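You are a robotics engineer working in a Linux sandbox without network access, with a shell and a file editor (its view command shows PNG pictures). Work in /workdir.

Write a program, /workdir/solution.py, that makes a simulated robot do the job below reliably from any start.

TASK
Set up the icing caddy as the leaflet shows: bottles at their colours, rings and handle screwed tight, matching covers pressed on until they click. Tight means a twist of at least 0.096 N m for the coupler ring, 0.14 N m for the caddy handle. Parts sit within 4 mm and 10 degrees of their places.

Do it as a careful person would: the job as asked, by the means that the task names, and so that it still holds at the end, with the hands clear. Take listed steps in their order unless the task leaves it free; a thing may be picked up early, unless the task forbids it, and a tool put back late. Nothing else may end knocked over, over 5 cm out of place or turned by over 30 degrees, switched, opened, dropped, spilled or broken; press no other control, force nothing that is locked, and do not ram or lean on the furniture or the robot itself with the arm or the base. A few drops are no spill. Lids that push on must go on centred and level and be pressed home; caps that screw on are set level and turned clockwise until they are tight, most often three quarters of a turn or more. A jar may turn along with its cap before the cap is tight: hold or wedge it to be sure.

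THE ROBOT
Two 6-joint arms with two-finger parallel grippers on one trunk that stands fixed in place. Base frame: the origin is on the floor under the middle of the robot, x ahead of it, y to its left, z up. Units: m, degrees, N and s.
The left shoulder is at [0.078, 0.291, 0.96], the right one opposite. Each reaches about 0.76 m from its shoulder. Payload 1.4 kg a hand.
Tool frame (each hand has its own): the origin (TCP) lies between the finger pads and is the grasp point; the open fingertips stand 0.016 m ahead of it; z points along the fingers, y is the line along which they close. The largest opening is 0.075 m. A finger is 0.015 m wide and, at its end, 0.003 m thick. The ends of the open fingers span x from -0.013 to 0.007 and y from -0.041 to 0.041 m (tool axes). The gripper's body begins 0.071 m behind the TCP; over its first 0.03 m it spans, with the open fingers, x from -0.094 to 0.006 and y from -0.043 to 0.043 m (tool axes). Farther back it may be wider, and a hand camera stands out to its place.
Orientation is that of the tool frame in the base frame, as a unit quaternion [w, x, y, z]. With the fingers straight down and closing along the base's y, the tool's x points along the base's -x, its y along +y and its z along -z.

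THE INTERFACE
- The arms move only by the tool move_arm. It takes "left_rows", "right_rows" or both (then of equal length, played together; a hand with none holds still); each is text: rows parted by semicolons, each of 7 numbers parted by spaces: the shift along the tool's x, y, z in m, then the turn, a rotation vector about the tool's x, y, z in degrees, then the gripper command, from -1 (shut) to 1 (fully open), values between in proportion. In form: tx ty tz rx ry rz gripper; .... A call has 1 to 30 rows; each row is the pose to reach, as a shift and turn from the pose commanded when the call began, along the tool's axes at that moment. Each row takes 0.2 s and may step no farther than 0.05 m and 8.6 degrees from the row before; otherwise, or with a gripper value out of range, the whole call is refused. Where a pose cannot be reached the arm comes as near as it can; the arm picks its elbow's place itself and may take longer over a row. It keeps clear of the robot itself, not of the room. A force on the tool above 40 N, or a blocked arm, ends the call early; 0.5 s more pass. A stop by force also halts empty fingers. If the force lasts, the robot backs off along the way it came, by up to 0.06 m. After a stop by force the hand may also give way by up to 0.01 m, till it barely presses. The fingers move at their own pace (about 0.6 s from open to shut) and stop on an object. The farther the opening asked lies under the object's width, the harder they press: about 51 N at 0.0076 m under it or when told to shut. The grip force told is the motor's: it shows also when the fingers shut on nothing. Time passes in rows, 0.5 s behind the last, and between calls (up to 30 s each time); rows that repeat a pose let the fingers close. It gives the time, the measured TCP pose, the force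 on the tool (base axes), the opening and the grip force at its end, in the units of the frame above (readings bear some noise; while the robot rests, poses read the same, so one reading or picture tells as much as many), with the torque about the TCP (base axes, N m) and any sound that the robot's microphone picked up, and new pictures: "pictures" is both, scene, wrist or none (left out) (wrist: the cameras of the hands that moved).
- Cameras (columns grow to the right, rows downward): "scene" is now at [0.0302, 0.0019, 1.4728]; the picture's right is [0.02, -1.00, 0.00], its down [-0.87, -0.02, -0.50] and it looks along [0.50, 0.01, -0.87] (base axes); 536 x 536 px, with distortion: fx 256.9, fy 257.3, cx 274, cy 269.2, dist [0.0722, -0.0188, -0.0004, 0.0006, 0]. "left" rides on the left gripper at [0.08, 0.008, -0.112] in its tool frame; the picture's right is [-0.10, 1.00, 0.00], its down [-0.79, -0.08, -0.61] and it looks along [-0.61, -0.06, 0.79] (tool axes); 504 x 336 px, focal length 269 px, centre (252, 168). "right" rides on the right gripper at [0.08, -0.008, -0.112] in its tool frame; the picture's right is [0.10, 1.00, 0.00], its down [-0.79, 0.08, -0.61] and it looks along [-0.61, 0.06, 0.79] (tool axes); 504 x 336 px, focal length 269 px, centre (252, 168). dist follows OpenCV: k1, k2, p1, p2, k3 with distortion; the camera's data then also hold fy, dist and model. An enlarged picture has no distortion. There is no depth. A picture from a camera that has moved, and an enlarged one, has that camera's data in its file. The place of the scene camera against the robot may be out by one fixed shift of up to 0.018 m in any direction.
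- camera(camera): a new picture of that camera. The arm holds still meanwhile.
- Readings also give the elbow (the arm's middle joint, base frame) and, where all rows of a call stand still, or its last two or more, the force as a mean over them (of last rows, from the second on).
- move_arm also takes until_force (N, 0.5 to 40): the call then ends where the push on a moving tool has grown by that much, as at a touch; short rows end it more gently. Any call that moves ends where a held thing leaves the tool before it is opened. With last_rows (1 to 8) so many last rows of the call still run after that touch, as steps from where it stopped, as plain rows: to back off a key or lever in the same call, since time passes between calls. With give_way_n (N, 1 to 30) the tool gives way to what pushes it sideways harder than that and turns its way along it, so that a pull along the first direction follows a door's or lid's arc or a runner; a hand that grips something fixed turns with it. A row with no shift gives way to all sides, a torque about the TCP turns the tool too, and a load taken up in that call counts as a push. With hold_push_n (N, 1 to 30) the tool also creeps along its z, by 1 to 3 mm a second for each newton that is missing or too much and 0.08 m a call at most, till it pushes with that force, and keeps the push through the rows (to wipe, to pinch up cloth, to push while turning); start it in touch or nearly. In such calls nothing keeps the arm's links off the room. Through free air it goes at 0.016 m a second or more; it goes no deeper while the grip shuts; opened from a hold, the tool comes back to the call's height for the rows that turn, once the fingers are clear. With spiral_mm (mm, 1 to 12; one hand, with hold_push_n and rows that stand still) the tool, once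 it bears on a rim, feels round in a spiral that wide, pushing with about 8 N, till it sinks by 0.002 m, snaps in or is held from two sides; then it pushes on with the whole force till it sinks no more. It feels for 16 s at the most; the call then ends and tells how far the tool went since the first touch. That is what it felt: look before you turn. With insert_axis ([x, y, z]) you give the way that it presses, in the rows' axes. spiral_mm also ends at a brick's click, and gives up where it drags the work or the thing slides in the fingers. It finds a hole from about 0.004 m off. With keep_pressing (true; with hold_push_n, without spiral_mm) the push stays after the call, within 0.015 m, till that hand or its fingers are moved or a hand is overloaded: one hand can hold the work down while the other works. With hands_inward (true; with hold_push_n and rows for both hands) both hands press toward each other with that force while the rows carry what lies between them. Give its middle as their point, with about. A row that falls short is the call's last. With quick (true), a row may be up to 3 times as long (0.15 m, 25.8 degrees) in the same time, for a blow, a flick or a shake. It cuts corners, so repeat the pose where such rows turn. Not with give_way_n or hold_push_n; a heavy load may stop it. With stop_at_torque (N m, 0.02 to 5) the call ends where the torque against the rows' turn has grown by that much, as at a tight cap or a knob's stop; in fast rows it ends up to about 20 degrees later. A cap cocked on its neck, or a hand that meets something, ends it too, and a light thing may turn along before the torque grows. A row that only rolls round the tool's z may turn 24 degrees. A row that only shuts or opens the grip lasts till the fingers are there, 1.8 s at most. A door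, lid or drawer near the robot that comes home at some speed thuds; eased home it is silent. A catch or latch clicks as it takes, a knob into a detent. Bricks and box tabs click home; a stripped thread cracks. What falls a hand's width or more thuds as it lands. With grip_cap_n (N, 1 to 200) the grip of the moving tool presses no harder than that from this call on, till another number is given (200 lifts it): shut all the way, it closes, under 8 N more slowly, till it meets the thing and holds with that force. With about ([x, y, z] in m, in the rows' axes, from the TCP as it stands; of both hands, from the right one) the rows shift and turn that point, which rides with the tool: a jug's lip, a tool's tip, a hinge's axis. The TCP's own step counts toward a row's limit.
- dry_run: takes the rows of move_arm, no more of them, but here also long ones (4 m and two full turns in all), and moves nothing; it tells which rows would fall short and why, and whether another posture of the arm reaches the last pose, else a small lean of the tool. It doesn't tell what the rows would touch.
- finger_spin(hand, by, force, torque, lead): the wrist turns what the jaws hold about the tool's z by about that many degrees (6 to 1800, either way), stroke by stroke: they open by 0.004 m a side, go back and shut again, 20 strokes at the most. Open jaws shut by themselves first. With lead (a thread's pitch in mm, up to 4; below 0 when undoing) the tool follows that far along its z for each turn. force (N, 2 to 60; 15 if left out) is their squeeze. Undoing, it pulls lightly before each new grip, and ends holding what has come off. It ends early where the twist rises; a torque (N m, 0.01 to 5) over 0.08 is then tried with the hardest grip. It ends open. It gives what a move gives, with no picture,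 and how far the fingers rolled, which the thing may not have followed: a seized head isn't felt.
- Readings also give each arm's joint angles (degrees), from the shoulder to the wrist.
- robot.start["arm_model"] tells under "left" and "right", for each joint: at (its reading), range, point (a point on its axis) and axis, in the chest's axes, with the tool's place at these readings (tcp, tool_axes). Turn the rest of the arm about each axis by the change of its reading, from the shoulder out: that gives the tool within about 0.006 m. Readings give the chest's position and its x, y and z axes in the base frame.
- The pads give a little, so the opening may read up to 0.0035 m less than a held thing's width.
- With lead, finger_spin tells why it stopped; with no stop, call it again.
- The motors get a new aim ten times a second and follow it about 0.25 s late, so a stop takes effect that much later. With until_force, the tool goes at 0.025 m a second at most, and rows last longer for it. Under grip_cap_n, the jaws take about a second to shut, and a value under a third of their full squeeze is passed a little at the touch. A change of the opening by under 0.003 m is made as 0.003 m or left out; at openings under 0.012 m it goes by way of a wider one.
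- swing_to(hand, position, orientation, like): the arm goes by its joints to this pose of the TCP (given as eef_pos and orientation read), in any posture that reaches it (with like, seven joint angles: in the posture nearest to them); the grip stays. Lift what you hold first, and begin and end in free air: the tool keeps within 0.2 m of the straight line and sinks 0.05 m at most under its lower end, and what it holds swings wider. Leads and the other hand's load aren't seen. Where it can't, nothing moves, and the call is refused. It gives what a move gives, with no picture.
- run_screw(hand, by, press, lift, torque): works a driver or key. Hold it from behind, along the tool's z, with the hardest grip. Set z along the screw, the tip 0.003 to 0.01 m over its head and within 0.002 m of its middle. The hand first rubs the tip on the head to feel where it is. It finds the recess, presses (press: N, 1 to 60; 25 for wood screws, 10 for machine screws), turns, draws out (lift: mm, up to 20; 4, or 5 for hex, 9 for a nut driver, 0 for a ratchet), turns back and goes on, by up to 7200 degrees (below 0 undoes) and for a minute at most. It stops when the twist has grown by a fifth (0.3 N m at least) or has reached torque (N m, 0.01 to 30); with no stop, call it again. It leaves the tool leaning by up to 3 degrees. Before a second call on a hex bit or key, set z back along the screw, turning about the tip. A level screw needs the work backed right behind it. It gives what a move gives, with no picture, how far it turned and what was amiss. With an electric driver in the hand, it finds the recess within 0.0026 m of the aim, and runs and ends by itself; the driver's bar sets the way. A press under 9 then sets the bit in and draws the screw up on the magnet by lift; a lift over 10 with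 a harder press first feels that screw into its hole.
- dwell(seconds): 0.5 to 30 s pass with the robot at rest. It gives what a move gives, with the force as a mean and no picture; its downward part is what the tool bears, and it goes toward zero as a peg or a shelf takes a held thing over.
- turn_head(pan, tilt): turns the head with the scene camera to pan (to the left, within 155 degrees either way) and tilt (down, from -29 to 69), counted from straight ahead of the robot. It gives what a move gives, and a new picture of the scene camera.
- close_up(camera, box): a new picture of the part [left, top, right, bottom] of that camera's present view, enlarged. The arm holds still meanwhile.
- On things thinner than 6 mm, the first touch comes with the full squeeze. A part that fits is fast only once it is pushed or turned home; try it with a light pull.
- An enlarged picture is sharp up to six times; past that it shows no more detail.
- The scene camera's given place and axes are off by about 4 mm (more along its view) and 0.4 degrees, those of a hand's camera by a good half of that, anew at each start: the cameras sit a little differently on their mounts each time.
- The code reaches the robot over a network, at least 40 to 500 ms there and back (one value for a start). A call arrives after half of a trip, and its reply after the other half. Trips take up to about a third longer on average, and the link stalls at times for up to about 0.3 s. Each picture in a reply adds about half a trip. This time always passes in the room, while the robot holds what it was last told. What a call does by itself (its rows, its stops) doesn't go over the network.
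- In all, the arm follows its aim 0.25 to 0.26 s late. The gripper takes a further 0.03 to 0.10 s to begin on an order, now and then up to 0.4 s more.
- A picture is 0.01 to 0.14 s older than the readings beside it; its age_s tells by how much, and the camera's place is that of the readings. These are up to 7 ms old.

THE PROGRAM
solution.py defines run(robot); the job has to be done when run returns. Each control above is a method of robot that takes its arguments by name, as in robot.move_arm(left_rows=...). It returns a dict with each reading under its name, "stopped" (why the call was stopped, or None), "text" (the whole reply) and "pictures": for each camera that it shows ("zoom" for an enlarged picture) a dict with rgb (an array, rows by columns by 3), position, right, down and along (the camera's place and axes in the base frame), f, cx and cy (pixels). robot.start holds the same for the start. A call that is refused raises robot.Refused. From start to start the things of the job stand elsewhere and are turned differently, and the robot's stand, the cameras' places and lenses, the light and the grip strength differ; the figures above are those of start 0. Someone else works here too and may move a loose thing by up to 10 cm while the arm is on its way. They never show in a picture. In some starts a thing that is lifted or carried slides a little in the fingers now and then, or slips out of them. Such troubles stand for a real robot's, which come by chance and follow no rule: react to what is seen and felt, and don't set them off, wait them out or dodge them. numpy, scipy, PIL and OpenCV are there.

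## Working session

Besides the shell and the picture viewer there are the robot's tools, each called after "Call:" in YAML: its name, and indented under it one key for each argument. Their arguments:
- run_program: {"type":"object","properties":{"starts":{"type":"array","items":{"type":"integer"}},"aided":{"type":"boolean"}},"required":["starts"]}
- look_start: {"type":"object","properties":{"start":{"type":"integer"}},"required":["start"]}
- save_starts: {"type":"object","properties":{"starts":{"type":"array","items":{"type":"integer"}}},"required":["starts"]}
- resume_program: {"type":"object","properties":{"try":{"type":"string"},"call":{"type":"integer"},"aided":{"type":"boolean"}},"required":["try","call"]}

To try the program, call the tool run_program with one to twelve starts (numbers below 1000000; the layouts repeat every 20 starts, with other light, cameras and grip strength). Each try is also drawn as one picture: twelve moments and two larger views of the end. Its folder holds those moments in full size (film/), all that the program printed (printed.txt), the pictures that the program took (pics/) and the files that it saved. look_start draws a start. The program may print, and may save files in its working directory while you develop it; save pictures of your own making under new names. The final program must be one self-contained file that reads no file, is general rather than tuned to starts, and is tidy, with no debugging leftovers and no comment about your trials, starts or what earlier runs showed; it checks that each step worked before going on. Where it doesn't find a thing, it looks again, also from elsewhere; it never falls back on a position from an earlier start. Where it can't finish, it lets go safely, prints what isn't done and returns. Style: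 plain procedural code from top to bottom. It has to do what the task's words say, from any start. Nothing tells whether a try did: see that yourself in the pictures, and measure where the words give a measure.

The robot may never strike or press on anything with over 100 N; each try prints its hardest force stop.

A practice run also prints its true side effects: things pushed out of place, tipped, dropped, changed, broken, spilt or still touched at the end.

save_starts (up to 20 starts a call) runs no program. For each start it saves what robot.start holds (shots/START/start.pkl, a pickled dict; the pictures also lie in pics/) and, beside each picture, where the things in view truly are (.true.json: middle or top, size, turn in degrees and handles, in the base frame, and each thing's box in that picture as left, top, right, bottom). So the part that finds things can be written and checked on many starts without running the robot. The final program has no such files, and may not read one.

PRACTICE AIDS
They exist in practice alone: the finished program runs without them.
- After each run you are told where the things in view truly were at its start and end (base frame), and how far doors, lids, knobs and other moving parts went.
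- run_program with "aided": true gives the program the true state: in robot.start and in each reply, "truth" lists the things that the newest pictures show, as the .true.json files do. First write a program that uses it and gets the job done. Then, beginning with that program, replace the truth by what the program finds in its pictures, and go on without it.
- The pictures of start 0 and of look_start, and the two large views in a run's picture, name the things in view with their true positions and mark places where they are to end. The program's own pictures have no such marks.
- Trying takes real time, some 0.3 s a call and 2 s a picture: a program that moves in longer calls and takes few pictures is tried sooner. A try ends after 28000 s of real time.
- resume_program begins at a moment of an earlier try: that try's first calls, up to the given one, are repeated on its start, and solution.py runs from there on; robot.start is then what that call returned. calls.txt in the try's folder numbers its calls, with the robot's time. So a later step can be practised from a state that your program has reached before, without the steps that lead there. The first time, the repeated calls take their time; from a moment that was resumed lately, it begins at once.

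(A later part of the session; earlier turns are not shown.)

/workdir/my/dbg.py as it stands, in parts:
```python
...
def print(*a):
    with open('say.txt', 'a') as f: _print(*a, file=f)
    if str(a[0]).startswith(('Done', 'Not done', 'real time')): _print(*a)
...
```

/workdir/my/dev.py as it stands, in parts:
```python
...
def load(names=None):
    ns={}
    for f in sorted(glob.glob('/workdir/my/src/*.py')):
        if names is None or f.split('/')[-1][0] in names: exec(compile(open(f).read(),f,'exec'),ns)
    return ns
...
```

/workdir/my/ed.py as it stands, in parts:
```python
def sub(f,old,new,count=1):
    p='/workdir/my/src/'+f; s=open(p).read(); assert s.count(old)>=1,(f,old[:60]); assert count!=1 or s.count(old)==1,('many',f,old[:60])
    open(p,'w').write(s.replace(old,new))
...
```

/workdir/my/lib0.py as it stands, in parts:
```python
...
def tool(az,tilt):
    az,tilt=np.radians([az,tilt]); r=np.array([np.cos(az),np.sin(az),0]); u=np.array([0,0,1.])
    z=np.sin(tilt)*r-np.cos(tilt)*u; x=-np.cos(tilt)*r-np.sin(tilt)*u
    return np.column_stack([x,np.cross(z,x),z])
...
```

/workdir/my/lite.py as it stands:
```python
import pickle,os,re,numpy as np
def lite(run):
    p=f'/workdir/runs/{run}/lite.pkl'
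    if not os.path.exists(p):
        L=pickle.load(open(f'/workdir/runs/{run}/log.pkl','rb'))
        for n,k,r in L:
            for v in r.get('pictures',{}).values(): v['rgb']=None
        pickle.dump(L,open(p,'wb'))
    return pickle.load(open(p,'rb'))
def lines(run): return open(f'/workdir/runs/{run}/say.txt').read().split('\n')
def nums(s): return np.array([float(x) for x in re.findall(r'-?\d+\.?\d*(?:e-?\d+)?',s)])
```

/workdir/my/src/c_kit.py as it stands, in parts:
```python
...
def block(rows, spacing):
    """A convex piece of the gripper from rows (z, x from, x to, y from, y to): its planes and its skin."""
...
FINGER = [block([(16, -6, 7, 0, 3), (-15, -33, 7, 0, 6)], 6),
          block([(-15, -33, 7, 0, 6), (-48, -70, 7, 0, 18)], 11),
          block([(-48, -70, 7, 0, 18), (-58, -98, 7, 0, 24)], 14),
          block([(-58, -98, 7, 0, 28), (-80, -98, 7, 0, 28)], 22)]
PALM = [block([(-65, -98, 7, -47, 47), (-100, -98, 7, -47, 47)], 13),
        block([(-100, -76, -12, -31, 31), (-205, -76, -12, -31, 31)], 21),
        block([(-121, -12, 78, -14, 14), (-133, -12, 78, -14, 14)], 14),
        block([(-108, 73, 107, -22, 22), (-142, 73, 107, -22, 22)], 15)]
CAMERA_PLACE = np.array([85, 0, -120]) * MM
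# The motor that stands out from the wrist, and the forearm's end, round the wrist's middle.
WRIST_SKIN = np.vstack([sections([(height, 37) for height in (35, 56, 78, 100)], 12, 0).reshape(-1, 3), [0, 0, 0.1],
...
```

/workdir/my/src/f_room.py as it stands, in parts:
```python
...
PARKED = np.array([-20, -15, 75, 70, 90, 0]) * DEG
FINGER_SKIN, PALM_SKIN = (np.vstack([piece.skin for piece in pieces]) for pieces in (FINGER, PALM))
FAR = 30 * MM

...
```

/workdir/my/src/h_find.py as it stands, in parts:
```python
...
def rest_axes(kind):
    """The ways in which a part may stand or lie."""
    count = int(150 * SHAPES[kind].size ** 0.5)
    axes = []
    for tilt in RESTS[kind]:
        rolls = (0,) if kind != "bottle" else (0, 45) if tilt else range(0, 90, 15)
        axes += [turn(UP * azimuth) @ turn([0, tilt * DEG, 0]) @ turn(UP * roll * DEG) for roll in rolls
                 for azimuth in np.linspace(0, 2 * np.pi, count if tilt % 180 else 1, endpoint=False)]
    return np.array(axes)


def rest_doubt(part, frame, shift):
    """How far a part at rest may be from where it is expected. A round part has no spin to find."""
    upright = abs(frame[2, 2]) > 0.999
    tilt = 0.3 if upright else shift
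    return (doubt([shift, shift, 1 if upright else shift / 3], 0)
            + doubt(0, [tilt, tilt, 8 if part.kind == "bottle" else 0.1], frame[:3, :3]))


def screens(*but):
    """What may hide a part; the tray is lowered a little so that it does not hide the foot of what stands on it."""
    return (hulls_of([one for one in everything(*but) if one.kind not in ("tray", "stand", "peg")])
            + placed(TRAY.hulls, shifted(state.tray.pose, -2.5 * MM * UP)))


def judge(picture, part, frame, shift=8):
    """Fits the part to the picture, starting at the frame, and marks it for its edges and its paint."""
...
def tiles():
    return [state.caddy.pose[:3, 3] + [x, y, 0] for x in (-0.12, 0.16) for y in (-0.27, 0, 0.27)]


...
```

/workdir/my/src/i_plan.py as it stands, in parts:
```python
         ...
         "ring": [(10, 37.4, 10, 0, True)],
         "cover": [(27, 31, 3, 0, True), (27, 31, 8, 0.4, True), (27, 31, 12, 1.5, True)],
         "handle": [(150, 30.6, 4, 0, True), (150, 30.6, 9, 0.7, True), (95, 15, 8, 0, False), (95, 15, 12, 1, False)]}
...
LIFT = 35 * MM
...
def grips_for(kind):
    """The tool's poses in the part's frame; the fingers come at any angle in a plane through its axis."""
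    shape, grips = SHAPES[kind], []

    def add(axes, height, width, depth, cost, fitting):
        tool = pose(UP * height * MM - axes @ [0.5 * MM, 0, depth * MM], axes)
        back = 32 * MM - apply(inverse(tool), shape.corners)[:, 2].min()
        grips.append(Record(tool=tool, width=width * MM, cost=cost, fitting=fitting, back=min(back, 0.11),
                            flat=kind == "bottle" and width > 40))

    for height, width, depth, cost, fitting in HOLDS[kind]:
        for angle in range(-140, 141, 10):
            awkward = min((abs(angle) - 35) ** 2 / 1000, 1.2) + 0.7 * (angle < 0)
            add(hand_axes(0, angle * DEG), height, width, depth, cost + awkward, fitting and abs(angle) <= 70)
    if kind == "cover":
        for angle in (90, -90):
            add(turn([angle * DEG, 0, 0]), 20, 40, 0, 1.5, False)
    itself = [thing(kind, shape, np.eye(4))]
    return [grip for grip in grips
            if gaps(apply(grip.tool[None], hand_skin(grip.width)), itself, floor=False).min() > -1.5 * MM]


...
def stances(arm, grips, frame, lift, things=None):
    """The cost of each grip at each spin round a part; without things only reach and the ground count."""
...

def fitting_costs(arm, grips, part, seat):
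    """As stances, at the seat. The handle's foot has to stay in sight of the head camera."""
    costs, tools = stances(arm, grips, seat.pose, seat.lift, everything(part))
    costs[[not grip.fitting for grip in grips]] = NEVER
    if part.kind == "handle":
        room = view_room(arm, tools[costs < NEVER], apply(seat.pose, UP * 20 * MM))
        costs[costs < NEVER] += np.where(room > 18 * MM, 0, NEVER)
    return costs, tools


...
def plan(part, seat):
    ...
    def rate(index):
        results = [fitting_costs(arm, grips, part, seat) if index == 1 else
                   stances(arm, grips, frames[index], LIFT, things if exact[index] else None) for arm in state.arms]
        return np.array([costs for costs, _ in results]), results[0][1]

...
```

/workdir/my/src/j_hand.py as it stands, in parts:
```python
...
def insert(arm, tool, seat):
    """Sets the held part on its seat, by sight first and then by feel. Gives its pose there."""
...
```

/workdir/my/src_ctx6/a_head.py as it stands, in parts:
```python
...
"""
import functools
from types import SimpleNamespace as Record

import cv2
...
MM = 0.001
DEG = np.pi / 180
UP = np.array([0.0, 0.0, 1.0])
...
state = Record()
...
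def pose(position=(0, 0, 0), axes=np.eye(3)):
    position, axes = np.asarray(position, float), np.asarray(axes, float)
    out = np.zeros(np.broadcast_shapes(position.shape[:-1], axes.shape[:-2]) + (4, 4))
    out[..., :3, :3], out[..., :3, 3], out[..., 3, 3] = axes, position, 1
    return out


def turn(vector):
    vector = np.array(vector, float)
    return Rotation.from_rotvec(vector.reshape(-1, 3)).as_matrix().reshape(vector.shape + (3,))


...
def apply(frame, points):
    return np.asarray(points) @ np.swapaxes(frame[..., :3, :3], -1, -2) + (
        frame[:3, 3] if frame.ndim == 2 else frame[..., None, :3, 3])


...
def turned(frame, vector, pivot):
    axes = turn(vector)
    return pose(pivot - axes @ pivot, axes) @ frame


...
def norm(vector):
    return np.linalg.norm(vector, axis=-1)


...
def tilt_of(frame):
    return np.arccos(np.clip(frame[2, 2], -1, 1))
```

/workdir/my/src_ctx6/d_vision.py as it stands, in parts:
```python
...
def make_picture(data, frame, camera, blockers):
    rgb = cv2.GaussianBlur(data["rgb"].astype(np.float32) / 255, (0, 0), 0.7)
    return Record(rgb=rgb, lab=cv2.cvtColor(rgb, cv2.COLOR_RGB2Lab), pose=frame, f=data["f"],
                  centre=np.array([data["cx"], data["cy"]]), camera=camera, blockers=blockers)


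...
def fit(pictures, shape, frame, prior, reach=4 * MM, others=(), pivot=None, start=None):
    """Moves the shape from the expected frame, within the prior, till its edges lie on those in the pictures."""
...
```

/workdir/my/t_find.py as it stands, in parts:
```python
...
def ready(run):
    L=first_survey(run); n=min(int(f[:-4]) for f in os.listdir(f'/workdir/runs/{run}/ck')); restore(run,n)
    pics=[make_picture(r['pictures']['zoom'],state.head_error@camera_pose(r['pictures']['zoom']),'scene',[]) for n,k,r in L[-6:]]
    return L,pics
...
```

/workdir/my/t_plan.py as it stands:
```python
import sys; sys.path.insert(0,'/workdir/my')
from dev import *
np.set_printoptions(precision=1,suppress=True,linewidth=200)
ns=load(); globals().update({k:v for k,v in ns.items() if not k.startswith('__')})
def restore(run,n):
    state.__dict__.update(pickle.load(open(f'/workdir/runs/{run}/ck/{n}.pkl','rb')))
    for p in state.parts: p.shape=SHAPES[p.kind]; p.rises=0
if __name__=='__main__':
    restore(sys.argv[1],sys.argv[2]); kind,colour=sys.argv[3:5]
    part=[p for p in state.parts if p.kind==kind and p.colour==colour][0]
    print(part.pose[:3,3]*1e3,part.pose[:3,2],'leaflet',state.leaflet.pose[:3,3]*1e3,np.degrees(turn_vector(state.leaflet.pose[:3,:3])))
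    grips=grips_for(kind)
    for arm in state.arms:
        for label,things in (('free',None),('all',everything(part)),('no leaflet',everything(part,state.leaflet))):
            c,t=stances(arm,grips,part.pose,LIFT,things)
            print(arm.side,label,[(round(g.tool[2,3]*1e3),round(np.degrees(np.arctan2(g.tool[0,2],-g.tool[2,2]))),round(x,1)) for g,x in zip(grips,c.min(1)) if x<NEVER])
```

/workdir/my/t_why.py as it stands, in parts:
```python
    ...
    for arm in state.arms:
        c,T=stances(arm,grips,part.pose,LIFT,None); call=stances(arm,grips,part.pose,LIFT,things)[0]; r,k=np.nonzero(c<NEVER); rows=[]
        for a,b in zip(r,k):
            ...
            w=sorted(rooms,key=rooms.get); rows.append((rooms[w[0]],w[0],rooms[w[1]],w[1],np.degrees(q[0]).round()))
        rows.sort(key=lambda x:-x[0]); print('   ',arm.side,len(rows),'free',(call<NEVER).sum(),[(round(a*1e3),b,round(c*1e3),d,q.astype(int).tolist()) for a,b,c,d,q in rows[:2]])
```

```bash
cd /workdir && python3 - <<'E'
import sys; sys.path.insert(0,'my')
from ed import *
sub('c_kit.py','''        block([(-121, -12, 78, -14, 14), (-133, -12, 78, -14, 14)], 14),
        block([(-108, 73, 107, -22, 22), (-142, 73, 107, -22, 22)], 15)]
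CAMERA_PLACE = np.array([85, 0, -120]) * MM
''','''        block([(-121, -12, 78, -14, 14), (-133, -12, 78, -14, 14)], 14)]
CAMERA_PLACE = np.array([90, 0, -125]) * MM
CAMERA_SKIN = apply(pose(CAMERA_PLACE, turn([0, -38 * DEG, 0])), block([(z, -14, 14, -22, 22) for z in (-14, 15)], 15).skin)
''')
sub('f_room.py','''FINGER_SKIN, PALM_SKIN = (np.vstack([piece.skin for piece in pieces]) for pieces in (FINGER, PALM))
''','''FINGER_SKIN = np.vstack([piece.skin for piece in FINGER])
PALM_SKIN = np.vstack([piece.skin for piece in PALM] + [CAMERA_SKIN])
''')
sub('h_find.py','''        rolls = (0,) if kind != "bottle" else (0, 45) if tilt else range(0, 90, 15)
''','''        rolls = range(0, 90, 15) if kind == "bottle" and not tilt else (0,)
''')
I='i_plan.py'
sub(I,'''(27, 31, 12, 1.5, True)],''','''(27, 31, 12, 1.5, True),
                   (11, 31, 9, 2, False)],''')
sub(I,'''        for angle in (90, -90):
            add(turn([angle * DEG, 0, 0]), 20, 40, 0, 1.5, False)
''','''        for angle, spin, depth in itertools.product((90, -90), (0, 5, 10), (5, 11)):
            add(turn(UP * spin * DEG) @ turn([angle * DEG, 0, 0]), 20, 40, depth, 1 + depth / 10, False)
''')
sub('a_head.py','import functools\n','import functools\nimport itertools\n')
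sub(I,'''def fitting_costs(''','''def taking_costs(arm, grips, frame, things):
    """As stances, where a part lies. A lying part may also be taken askew: the fingers turn it straight."""
    results = [stances(arm, grips, frame, LIFT, things)]
    if 60 * DEG < tilt_of(frame) < 120 * DEG:
        wide = [Record(**{**vars(grip), "width": grip.width + 12 * MM}) for grip in grips]
        for skew in (-22 * DEG, 22 * DEG):
            pivot = apply(frame, UP * np.median([grip.tool[2, 3] for grip in grips]))
            costs, tools = stances(arm, wide, turned(frame, UP * skew, pivot), LIFT, things)
            results.append((costs + 3, tools))
    return [np.concatenate(column, axis=1) for column in zip(*results)]


def fitting_costs(''')
sub(I,'''        results = [fitting_costs(arm, grips, part, seat) if index == 1 else
''','''        results = [taking_costs(arm, grips, part.pose, things) if index == 0 else
                   fitting_costs(arm, grips, part, seat) if index == 1 else
''')
E
python3 - <<'E'
import sys; sys.path.insert(0,'/workdir/my')
from t_plan import *
import os
restore('026_start1',min(int(f[:-4]) for f in os.listdir('/workdir/runs/026_start1/ck')))
print([(p.colour,round(np.degrees(tilt_of(p.pose))),round(np.degrees(np.arctan2(p.pose[2,1],p.pose[2,0]))%90)) for p in state.parts if p.kind=='bottle' and tilt_of(p.pose)>.3])
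E
sed -i 's/call=stances(arm,grips,part.pose,LIFT,things)\[0\]/call=taking_costs(arm,grips,part.pose,things)[0]/; s/(call<NEVER).sum(),/(call<NEVER).sum(),round(call.min(),1),/' my/t_why.py; python3 my/t_why.py tmp/fail_* | grep -v " 0 free 0"
```

```text
[('yellow', 52, 88)]
0_cover_blue [ 687.3 -230.4  769.5] axis az -96 tilt 88 caddy y -28
    right 8 free 13 0.3 [(11, 'leaflet', 21, 'tray', [4, 70, 46, 34, 97, 97]), (10, 'leaflet', 18, 'tray', [9, 68, 53, 15, 102, 9])]
10_cover_blue [ 677.5 -190.4  776.4] axis az -91 tilt 89 caddy y -33
    right 7 free 10 0.2 [(10, 'leaflet', 17, 'tray', [13, 64, 62, 10, 101, 9]), (9, 'leaflet', 22, 'stand', [13, 68, 50, 22, 100, 10])]
12_cover_yellow [ 721.  -214.6  770.7] axis az 72 tilt 90 caddy y -16
    right 5 free 1 4.3 [(-2, 'leaflet', 2, 'blue cover', [12, 68, 56, 10, 113, 20]), (-2, 'leaflet', 1, 'tray', [11, 70, 53, 11, 112, 20])]
14_bottle_blue [271.9 146.5 792. ] axis az 180 tilt 90 caddy y -63
    left 2 free 0 1000.0 [(-63, 'stand', -51, 'self', [67, 28, 129, 49, 111, -111]), (-85, 'self', -78, 'stand', [72, 28, 134, 42, 118, -107])]
    right 11 free 0 1000.0 [(-45, 'stand', -10, 'self', [73, 50, 77, 52, 89, -107]), (-46, 'stand', -17, 'self', [71, 39, 99, 26, 85, -108])]
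14_cover_red [ 684.1 -250.5  781.8] axis az 137 tilt 87 caddy y -63
    right 12 free 6 3.3 [(0, 'leaflet', 9, 'yellow bottle', [5, 69, 48, 28, 108, 48]), (-2, 'leaflet', -1, 'yellow bottle', [7, 66, 55, 25, 109, 49])]
14_cover_yellow [ 593.5 -137.7  792.8] axis az 125 tilt 90 caddy y -63
    left 1 free 0 1000.0 [(-19, 'caddy', -18, 'yellow bottle', [40, 72, 46, 11, 88, -21])]
    right 49 free 18 0.8 [(8, 'tray', 10, 'yellow bottle', [15, 67, 42, 52, 83, -18]), (6, 'yellow bottle', 7, 'tray', [15, 60, 57, 39, 81, -18])]
2_cover_green [ 653.4 -175.7  768.5] axis az 163 tilt 90 caddy y 80
    right 18 free 9 2.2 [(1, 'blue cover', 7, 'tray', [1, 75, 40, 41, 39, -60]), (1, 'tray', 1, 'blue cover', [-2, 81, 34, 53, 52, 110])]
6_bottle_blue [274.6 214.  784.2] axis az 166 tilt 90 caddy y -72
    left 21 free 16 3.0 [(-6, 'handle', 10, 'stand', [19, 29, 119, 41, 90, 5]), (-6, 'handle', 1, 'stand', [19, 26, 123, 31, 91, 5])]
    right 5 free 0 1000.0 [(-30, 'stand', 22, 'caddy', [66, 62, 57, 49, 68, -100]), (-43, 'stand', 18, 'self', [70, 60, 61, 45, 79, -96])]
7_tip_blue [ 694.9 -223.3  768.9] axis az -2 tilt 109 caddy y 18
    right 1 free 0 1000.0 [(6, 'red cover', 20, 'blue cover', [6, 71, 42, 33, 85, 18])]
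9_cover_red [ 687.3 -225.3  771.4] axis az 124 tilt 90 caddy y -22
    right 11 free 9 3.0 [(0, 'green cover', 17, 'leaflet', [3, 74, 40, 31, 70, -25]), (-2, 'leaflet', 0, 'tray', [17, 77, 41, 39, 114, -108])]
9_cover_yellow [ 651.2 -143.7  771.8] axis az -72 tilt 89 caddy y -22
    right 9 free 11 0.1 [(8, 'tray', 22, 'stand', [15, 68, 50, 26, 89, -3]), (8, 'tray', 22, 'stand', [15, 67, 52, 26, 89, -3])]
9_ring_blue [ 491.6 -211.8  776.2] axis az -69 tilt 180 caddy y -22
```

```bash
cd /workdir
cat > my/t_flip.py <<'E'
import sys; sys.path.insert(0,'/workdir/my')
from t_plan import *
from lite import *
def flipped(part): return part.pose@pose(2*part.shape.middle,turn([np.pi,0,0]))
for run in sys.argv[1:]:
    L=pickle.load(open(f'runs/{run}/log.pkl','rb')); out=[]; head=[]; done=False
    for l in lines(run):
        m=re.match(r'=== CHECKPOINT (\d+)',l)
        if m: ck=m[1]
        m=re.match(r'\[(\d+)\]   part (\w+ )?(cover|ring) ([\d.]+)',l)
        if not m or float(m[4])<.42: continue
        n=int(m[1]); restore(run,ck); P,B,F=pickle.load(open(f'runs/{run}/dbg/{n:04d}_part.pkl','rb'))
        if m[3]=='ring' and F[0][2,3]>.83: continue
        d=dict(L[n][2]['pictures']['zoom']); d['rgb']=cv2.imdecode(d['rgb'],1); pic=make_picture(d,P,'hand',B)
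        part=min((p for p in state.parts if p.kind==m[3] and p.pose is not None),key=lambda p:norm((p.pose-F[0])[:3,3])); part.pose=F[0]
        s=[fit([pic],part.shape,f,rest_doubt(part,f,3),4*MM,screens(part)).support for f in (part.pose,flipped(part))]
        out.append(f'{m[3][0]}{np.degrees(tilt_of(F[0])):.0f}:{s[0]:.2f}/{s[1]:.2f}')
    del L
    import t_find
    L,pics=t_find.ready(run)
    for part in state.parts:
        if part.kind in('ring','cover') and part.pose is not None:
            pic=pics[norm(tiles()-part.pose[:3,3]).argmin()]
            head.append(f'{part.kind[0]}{np.degrees(tilt_of(part.pose)):.0f}:{judge(pic,part,part.pose).mark:.2f}/{judge(pic,part,flipped(part)).mark:.2f}')
    print(run,'hand',*out,'\n   head',*head,flush=True)
E
python3 my/t_flip.py 027_start{0,9,10,12,14,18}; python3 my/list.py | grep -oE "(ring|cover)[^;|]*" | head -3; sed -n 1,30p my/list.py
```

```text
027_start0 hand r1:0.79/0.62 r1:0.79/0.52 r1:0.76/0.49 r1:0.78/0.50 c89:0.77/0.62 c91:0.79/0.71 c89:0.86/0.76 c0:0.83/0.57 c89:0.80/0.70 
   head c90:0.81/0.62 c88:0.70/0.65 c0:0.76/0.49 c88:0.75/0.69 r0:0.60/0.44 r0:0.60/0.47 r0:0.58/0.43 r0:0.51/0.45
027_start9 hand 
   head c90:0.75/0.60 c89:0.67/0.65 c90:0.75/0.59 c88:0.68/0.62 r0:0.61/0.45 r0:0.58/0.42 r0:0.47/0.44 r180:0.45/0.48
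027_start10 hand r1:0.77/0.62 r1:0.79/0.49 r1:0.79/0.51 r1:0.78/0.49 c90:0.84/0.72 c88:0.79/0.65 c0:0.82/0.53 c89:0.79/0.70 
   head c90:0.77/0.61 c89:0.78/0.58 c0:0.79/0.52 c89:0.74/0.68 r0:0.65/0.47 r0:0.62/0.46 r0:0.62/0.46 r0:0.60/0.42
027_start12 hand r1:0.73/0.42 r1:0.75/0.41 r1:0.74/0.47 r1:0.72/0.46 c89:0.71/0.59 c90:0.79/0.64 c90:0.72/0.58 c91:0.85/0.66 c0:0.78/0.50 c0:0.76/0.53 
   head c88:0.67/0.62 c90:0.72/0.63 c0:0.75/0.48 c0:0.72/0.43 r0:0.62/0.43 r0:0.60/0.44 r0:0.58/0.41 r0:0.52/0.45
027_start14 hand r1:0.78/0.38 r1:0.77/0.48 r1:0.79/0.49 r1:0.76/0.46 c86:0.58/0.49 c90:0.80/0.72 c90:0.75/0.70 c89:0.71/0.70 c89:0.73/0.58 c90:0.78/0.70 c89:0.78/0.69 c90:0.78/0.69 c90:0.77/0.73 c90:0.76/0.72 c90:0.75/0.70 
   head c87:0.61/0.57 c90:0.80/0.61 c0:0.82/0.53 c89:0.61/0.59 r0:0.63/0.43 r0:0.61/0.42 r0:0.61/0.39 r0:0.61/0.37
027_start18 hand r1:0.79/0.43 r1:0.78/0.51 r1:0.78/0.47 r1:0.80/0.48 c90:0.81/0.61 c89:0.78/0.70 c89:0.86/0.73 c0:0.81/0.53 c90:0.76/0.71 c89:0.79/0.64 
   head c90:0.75/0.57 c87:0.55/0.52 c0:0.77/0.47 c89:0.67/0.64 r0:0.57/0.39 r0:0.56/0.41 r0:0.55/0.41 r0:0.52/0.43
ring(0.485,-0.330,0.774
ring(0.485,-0.270,0.774
ring(0.485,-0.150,0.774
import json,glob
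for s in range(20):
    seen={}
    for f in glob.glob(f'shots/{s}/pics/*.true.json'):
        for t in json.load(open(f))['things']:
            seen[(t['name'],tuple(t['centre']))]=t
    print('START',s, len(seen))
    line=[]
    for k in sorted(seen):
        t=seen[k]
        n=t['name'].replace(' icing bottle','B').replace(' tip cover','C').replace('coupler ','').replace('icing ','')
        c=t['centre']
        line.append(f"{n}({c[0]:.3f},{c[1]:.3f},{c[2]:.3f}|y{t['yaw']:.0f}"+(f" T{t['tilt']}" if t['tilt'] else '')+')')
        extra=set(t)-{'name','centre','size','yaw','tilt','foot_top_z','box'}
        if extra: print(t)
    print('  '+' '.join(line))
```

```bash
cd /workdir; wc -l my/src/*; ls my; ls runs | tail -30
```

```text
   82 my/src/a_head.py
   68 my/src/b_shapes.py
   53 my/src/c_kit.py
  164 my/src/d_vision.py
  221 my/src/e_arm.py
  131 my/src/f_room.py
  110 my/src/g_look.py
  238 my/src/h_find.py
  205 my/src/i_plan.py
  391 my/src/j_hand.py
  154 my/src/k_job.py
 1817 total
a.png
a2.py
build.sh
dbg.py
dev.py
e1.py
e2.py
e3.py
e4.py
ed.py
kin0.py
kin1.py
lib0.py
lint.py
list.py
lite.py
mont.py
resume.py
shapefit.py
src
src_ctx3
src_ctx4
src_ctx5
src_ctx6
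t.py
t2.py
t3.py
t_bias.py
t_body.py
t_eval.py
t_eval2.py
t_find.py
t_flip.py
t_hit.py
t_mv.py
t_plan.py
t_seq.py
t_shape.py
t_sync.py
t_tip.py
t_w.py
t_why.py
t_wrist.py
v0.py
v1.py
views.pkl
x1.py
x2.py
x20.py
x21.py
x3.py
x4.py
x5.py
013_start7
014_start1
014_start8
015_start1
016_start7
017_start7
018_start7
019_start7
020_start7
021_start7
022_start7
023_start7
024_start7
025_start7
026_start1
026_start10
027_start0
027_start10
027_start12
027_start14
027_start15
027_start18
027_start2
027_start3
027_start6
027_start7
027_start8
027_start9
028_start0
029_start0
```

```bash
cd /workdir; cat my/src/a_head.py my/src/b_shapes.py my/src/c_kit.py
```

```text
"""Sets up the icing caddy: brush, bottles, tips, rings, covers and handle, in the leaflet's order.

All poses are 4 x 4 matrices in metres. The world frame is the base frame as the head camera sees it.
A part's frame lies in the middle of its foot with z along its axis; the caddy's lies in the middle of its top.
"""
import functools
import itertools
from types import SimpleNamespace as Record

import cv2
import numpy as np
from scipy.optimize import least_squares, linear_sum_assignment
from scipy.sparse.csgraph import dijkstra
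from scipy.spatial import ConvexHull
from scipy.spatial.transform import Rotation

MM = 0.001
DEG = np.pi / 180
UP = np.array([0.0, 0.0, 1.0])
SIDES = {"left": 1, "right": -1}

state = Record()


class Trouble(Exception):
    """A step did not work; the caller looks again and tries anew."""


# ---------------------------------------------------------------- poses

def pose(position=(0, 0, 0), axes=np.eye(3)):
    position, axes = np.asarray(position, float), np.asarray(axes, float)
    out = np.zeros(np.broadcast_shapes(position.shape[:-1], axes.shape[:-2]) + (4, 4))
    out[..., :3, :3], out[..., :3, 3], out[..., 3, 3] = axes, position, 1
    return out


def turn(vector):
    vector = np.array(vector, float)
    return Rotation.from_rotvec(vector.reshape(-1, 3)).as_matrix().reshape(vector.shape + (3,))


def turn_vector(axes):
    return Rotation.from_matrix(axes).as_rotvec()


def inverse(frame):
    return np.linalg.inv(frame)


def apply(frame, points):
    return np.asarray(points) @ np.swapaxes(frame[..., :3, :3], -1, -2) + (
        frame[:3, 3] if frame.ndim == 2 else frame[..., None, :3, 3])


def shifted(frame, shift):
    return pose(shift) @ frame


def turned(frame, vector, pivot):
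    axes = turn(vector)
    return pose(pivot - axes @ pivot, axes) @ frame


def unit(vector):
    return vector / (np.linalg.norm(vector, axis=-1, keepdims=True) + 1e-12)


def norm(vector):
    return np.linalg.norm(vector, axis=-1)


def between(a, b):
    """The shortest turn that lays direction a on direction b."""
    axis = np.cross(a, b)
    return unit(axis) * np.arctan2(norm(axis), a @ b)


def tilt_of(frame):
    return np.arccos(np.clip(frame[2, 2], -1, 1))


# ---------------------------------------------------------------- shapes

def sections(rows, count, stretch):
    """Cross-sections (height, half width[, corner radius]) in mm, as rings of points."""
    angle = (np.arange(count) + 0.5) * 2 * np.pi / count
    cos, sin = np.cos(angle), np.sin(angle)
    rings = []
    for row in rows:
        height, half, corner = row[0], row[1], row[-1]
        rings.append(np.column_stack([np.sign(cos) * (half - corner) + corner * cos,
                                      np.sign(sin) * (half - corner + stretch) + corner * sin,
                                      np.full(count, height)]))
    return np.array(rings) * MM


def strokes(start, end, first, second, sharp, spacing):
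    """Samples of straight edges: point, direction, the normals of the two faces, sharpness."""
    length = norm(end - start)
    count = np.maximum(np.round(length / spacing), 1).astype(int)
    edge = np.repeat(np.arange(len(start)), count)
    share = (np.arange(len(edge)) - (np.cumsum(count) - count)[edge] + 0.5) / count[edge]
    table = np.column_stack([start, unit(end - start), first, second, sharp])[edge]
    table[:, :3] += (end - start)[edge] * share[:, None]
    return table[length[edge] > 0.2 * MM]


def loft_edges(rows, stretch, spacing):
    rings = sections(rows, 12 if rows[0][-1] < 1 < rows[0][1] else 40 if rows[0][1] > 6 else 20, stretch)
    following = np.roll(rings, -1, axis=1)
    faces = unit(np.cross(following[1:] - rings[:-1], rings[1:] - following[:-1]))
    caps = np.concatenate([np.broadcast_to(-UP, faces[:1].shape), faces, np.broadcast_to(UP, faces[:1].shape)])
    tables = []
    for edge in ((rings, following, caps[:-1], caps[1:]),
                 (rings[:-1], rings[1:], np.roll(faces, 1, axis=1), faces)):
        start, end, first, second = (part.reshape(-1, 3) for part in edge)
        tables.append(strokes(start, end, first, second, (first * second).sum(1) < 0.6, spacing))
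    return np.vstack(tables)


def mark(height, facing, half, corner=None, centre=(0, 0), stretch=0, spacing=2 * MM):
    """An outline on a level face: the rim of a hole or of a label."""
    count = 4 if corner == 0 else max(16, 4 * int(half * 0.8))
    ring = sections([(height, half, half if corner is None else corner)], count, stretch)[0]
    ring += np.array([*centre, 0]) * MM
    normal = np.tile(UP * facing, (count, 1))
    return strokes(ring, np.roll(ring, -1, axis=0), normal, normal, np.ones(count), spacing)


def hull_planes(points):
    planes = ConvexHull(points).equations
    return planes[np.unique(planes.round(4), axis=0, return_index=True)[1]]


def solid(lofts, marks=(), stretch=0, spacing=2 * MM):
    """A shape made of convex lofts: edges for the cameras, planes and skin points for clearance."""
    edges = np.vstack([loft_edges(rows, stretch, spacing) for rows in lofts] + list(marks))
    pieces = [sections(rows, 12, stretch).reshape(-1, 3) for rows in lofts]
    skin = edges[np.unique(np.round(edges[:, :3] / (9 * MM)), axis=0, return_index=True)[1], :3]
    low, high = edges[:, 2].min(), edges[:, 2].max()
    middle = np.array([0, 0, (low + high) / 2])
    return Record(edges=edges, pieces=pieces, hulls=[hull_planes(piece) for piece in pieces], skin=skin,
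                  corners=np.vstack(pieces), height=high, middle=middle, size=norm(edges[:, :3] - middle).max())


def box(half_x, half_y, low, high, marks=(), spacing=4 * MM):
    return solid([[(low, half_x, 0.1), (high, half_x, 0.1)]], marks, half_y - half_x, spacing)


# ---------------------------------------------------------------- the kit and the gripper (sizes in mm)

SOCKETS = np.array([[42, 42, 0], [42, -42, 0], [-42, 42, 0], [-42, -42, 0]]) * MM
LABELS = SOCKETS * [75 / 42, 1, 0]
BRUSH_HOLE = np.array([-68, 0, 0]) * MM
CADDY_HEIGHT, TRAY_HEIGHT = 32.3 * MM, 12 * MM

CADDY = solid([[(-32.3, 85, 0.1), (0, 85, 0.1)]],
              [mark(0, 1, 23.15, 0, socket[:2] / MM, spacing=4 * MM) for socket in SOCKETS]
              + [mark(0, 1, 6.5, 0, label[:2] / MM, 15.5, 4 * MM) for label in LABELS]
              + [mark(0, 1, 7.25, None, BRUSH_HOLE[:2] / MM, spacing=4 * MM)], spacing=5 * MM)
CADDY.edges = CADDY.edges[CADDY.edges[:, 2] > -0.1 * MM]
TRAY = box(120, 339.5, -12, 0, spacing=3 * MM)
HOLDER, PEG = box(14.5, 14.5, 0, 20), solid([[(0, 3.3), (14, 3.3)]])
HOLDER_PLACE, PEG_PLACE = np.array([[30, 300, 0], [-75, 300, 0]]) * MM
LEAFLET = box(1.5, 210, 0, 300, spacing=8 * MM)
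STAND = box(215, 500, -300, 0, spacing=0.1)

SHAPES = {
    "brush": solid([[(0, 4.8), (74, 4.8)], [(74, 4.8), (81, 5.5), (109, 0.5)]]),
    "bottle": solid([[(0, 19.4, 4.6), (1.3, 20.35, 5.6), (75.3, 20.35, 5.6), (85.8, 14.1, 11)],
                     [(85.8, 14.1), (99.7, 14.1)], [(99.7, 9.6), (107.7, 9.6), (110.8, 6.4)]], [mark(110.8, 1, 5)]),
    "tip": solid([[(0.1, 12), (12.7, 12), (37.9, 3.95)]],
                 [mark(0.1, 1, 13.9), mark(37.9, 1, 3.4), mark(0, -1, 13.9), mark(0, -1, 10.5)]),
    "ring": solid([[(0, 18.8), (15.4, 18.8), (16.5, 17.8)]], [mark(16.5, 1, 17.8), mark(16.5, 1, 12.35), mark(0, -1, 15)]),
    "cover": solid([[(0, 15.5), (37, 15.5), (40, 13.5)]], [mark(40, 1, 13.5), mark(0, -1, 13.5)]),
    "handle": solid([[(0, 7.45), (134.4, 7.45)], [(134.4, 7.45), (142.7, 15.25), (158, 15.25), (160.4, 14.3), (162, 11.7)]]),
}


def block(rows, spacing):
    """A convex piece of the gripper from rows (z, x from, x to, y from, y to): its planes and its skin."""
    rows = np.array(rows, float)
    counts = np.ceil([np.ptp(rows[:, 1:3]), np.ptp(rows[:, 3:]), np.ptp(rows[:, 0])] / np.float64(spacing))
    share = np.stack(np.meshgrid(*(np.linspace(0, 1, int(count) + 1) for count in counts)), -1).reshape(-1, 3)
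    share = share[(share % 1 == 0).any(1)]
    z, x0, x1, y0, y1 = (rows[0] + share[:, 2:] * (rows[1] - rows[0])).T
    skin = np.column_stack([x0 + share[:, 0] * (x1 - x0), y0 + share[:, 1] * (y1 - y0), z]) * MM
    return Record(planes=hull_planes(skin), skin=skin)


FINGER = [block([(16, -6, 7, 0, 3), (-15, -33, 7, 0, 6)], 6),
          block([(-15, -33, 7, 0, 6), (-48, -70, 7, 0, 18)], 11),
          block([(-48, -70, 7, 0, 18), (-58, -98, 7, 0, 24)], 14),
          block([(-58, -98, 7, 0, 28), (-80, -98, 7, 0, 28)], 22)]
PALM = [block([(-65, -98, 7, -47, 47), (-100, -98, 7, -47, 47)], 13),
        block([(-100, -76, -12, -31, 31), (-205, -76, -12, -31, 31)], 21),
        block([(-121, -12, 78, -14, 14), (-133, -12, 78, -14, 14)], 14)]
CAMERA_PLACE = np.array([90, 0, -125]) * MM
CAMERA_SKIN = apply(pose(CAMERA_PLACE, turn([0, -38 * DEG, 0])), block([(z, -14, 14, -22, 22) for z in (-14, 15)], 15).skin)
# The motor that stands out from the wrist, and the forearm's end, round the wrist's middle.
WRIST_SKIN = np.vstack([sections([(height, 37) for height in (35, 56, 78, 100)], 12, 0).reshape(-1, 3), [0, 0, 0.1],
                        sections([(-36, 22), (0, 40)], 8, 0).reshape(-1, 3) - [0.074, 0, 0]])
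```

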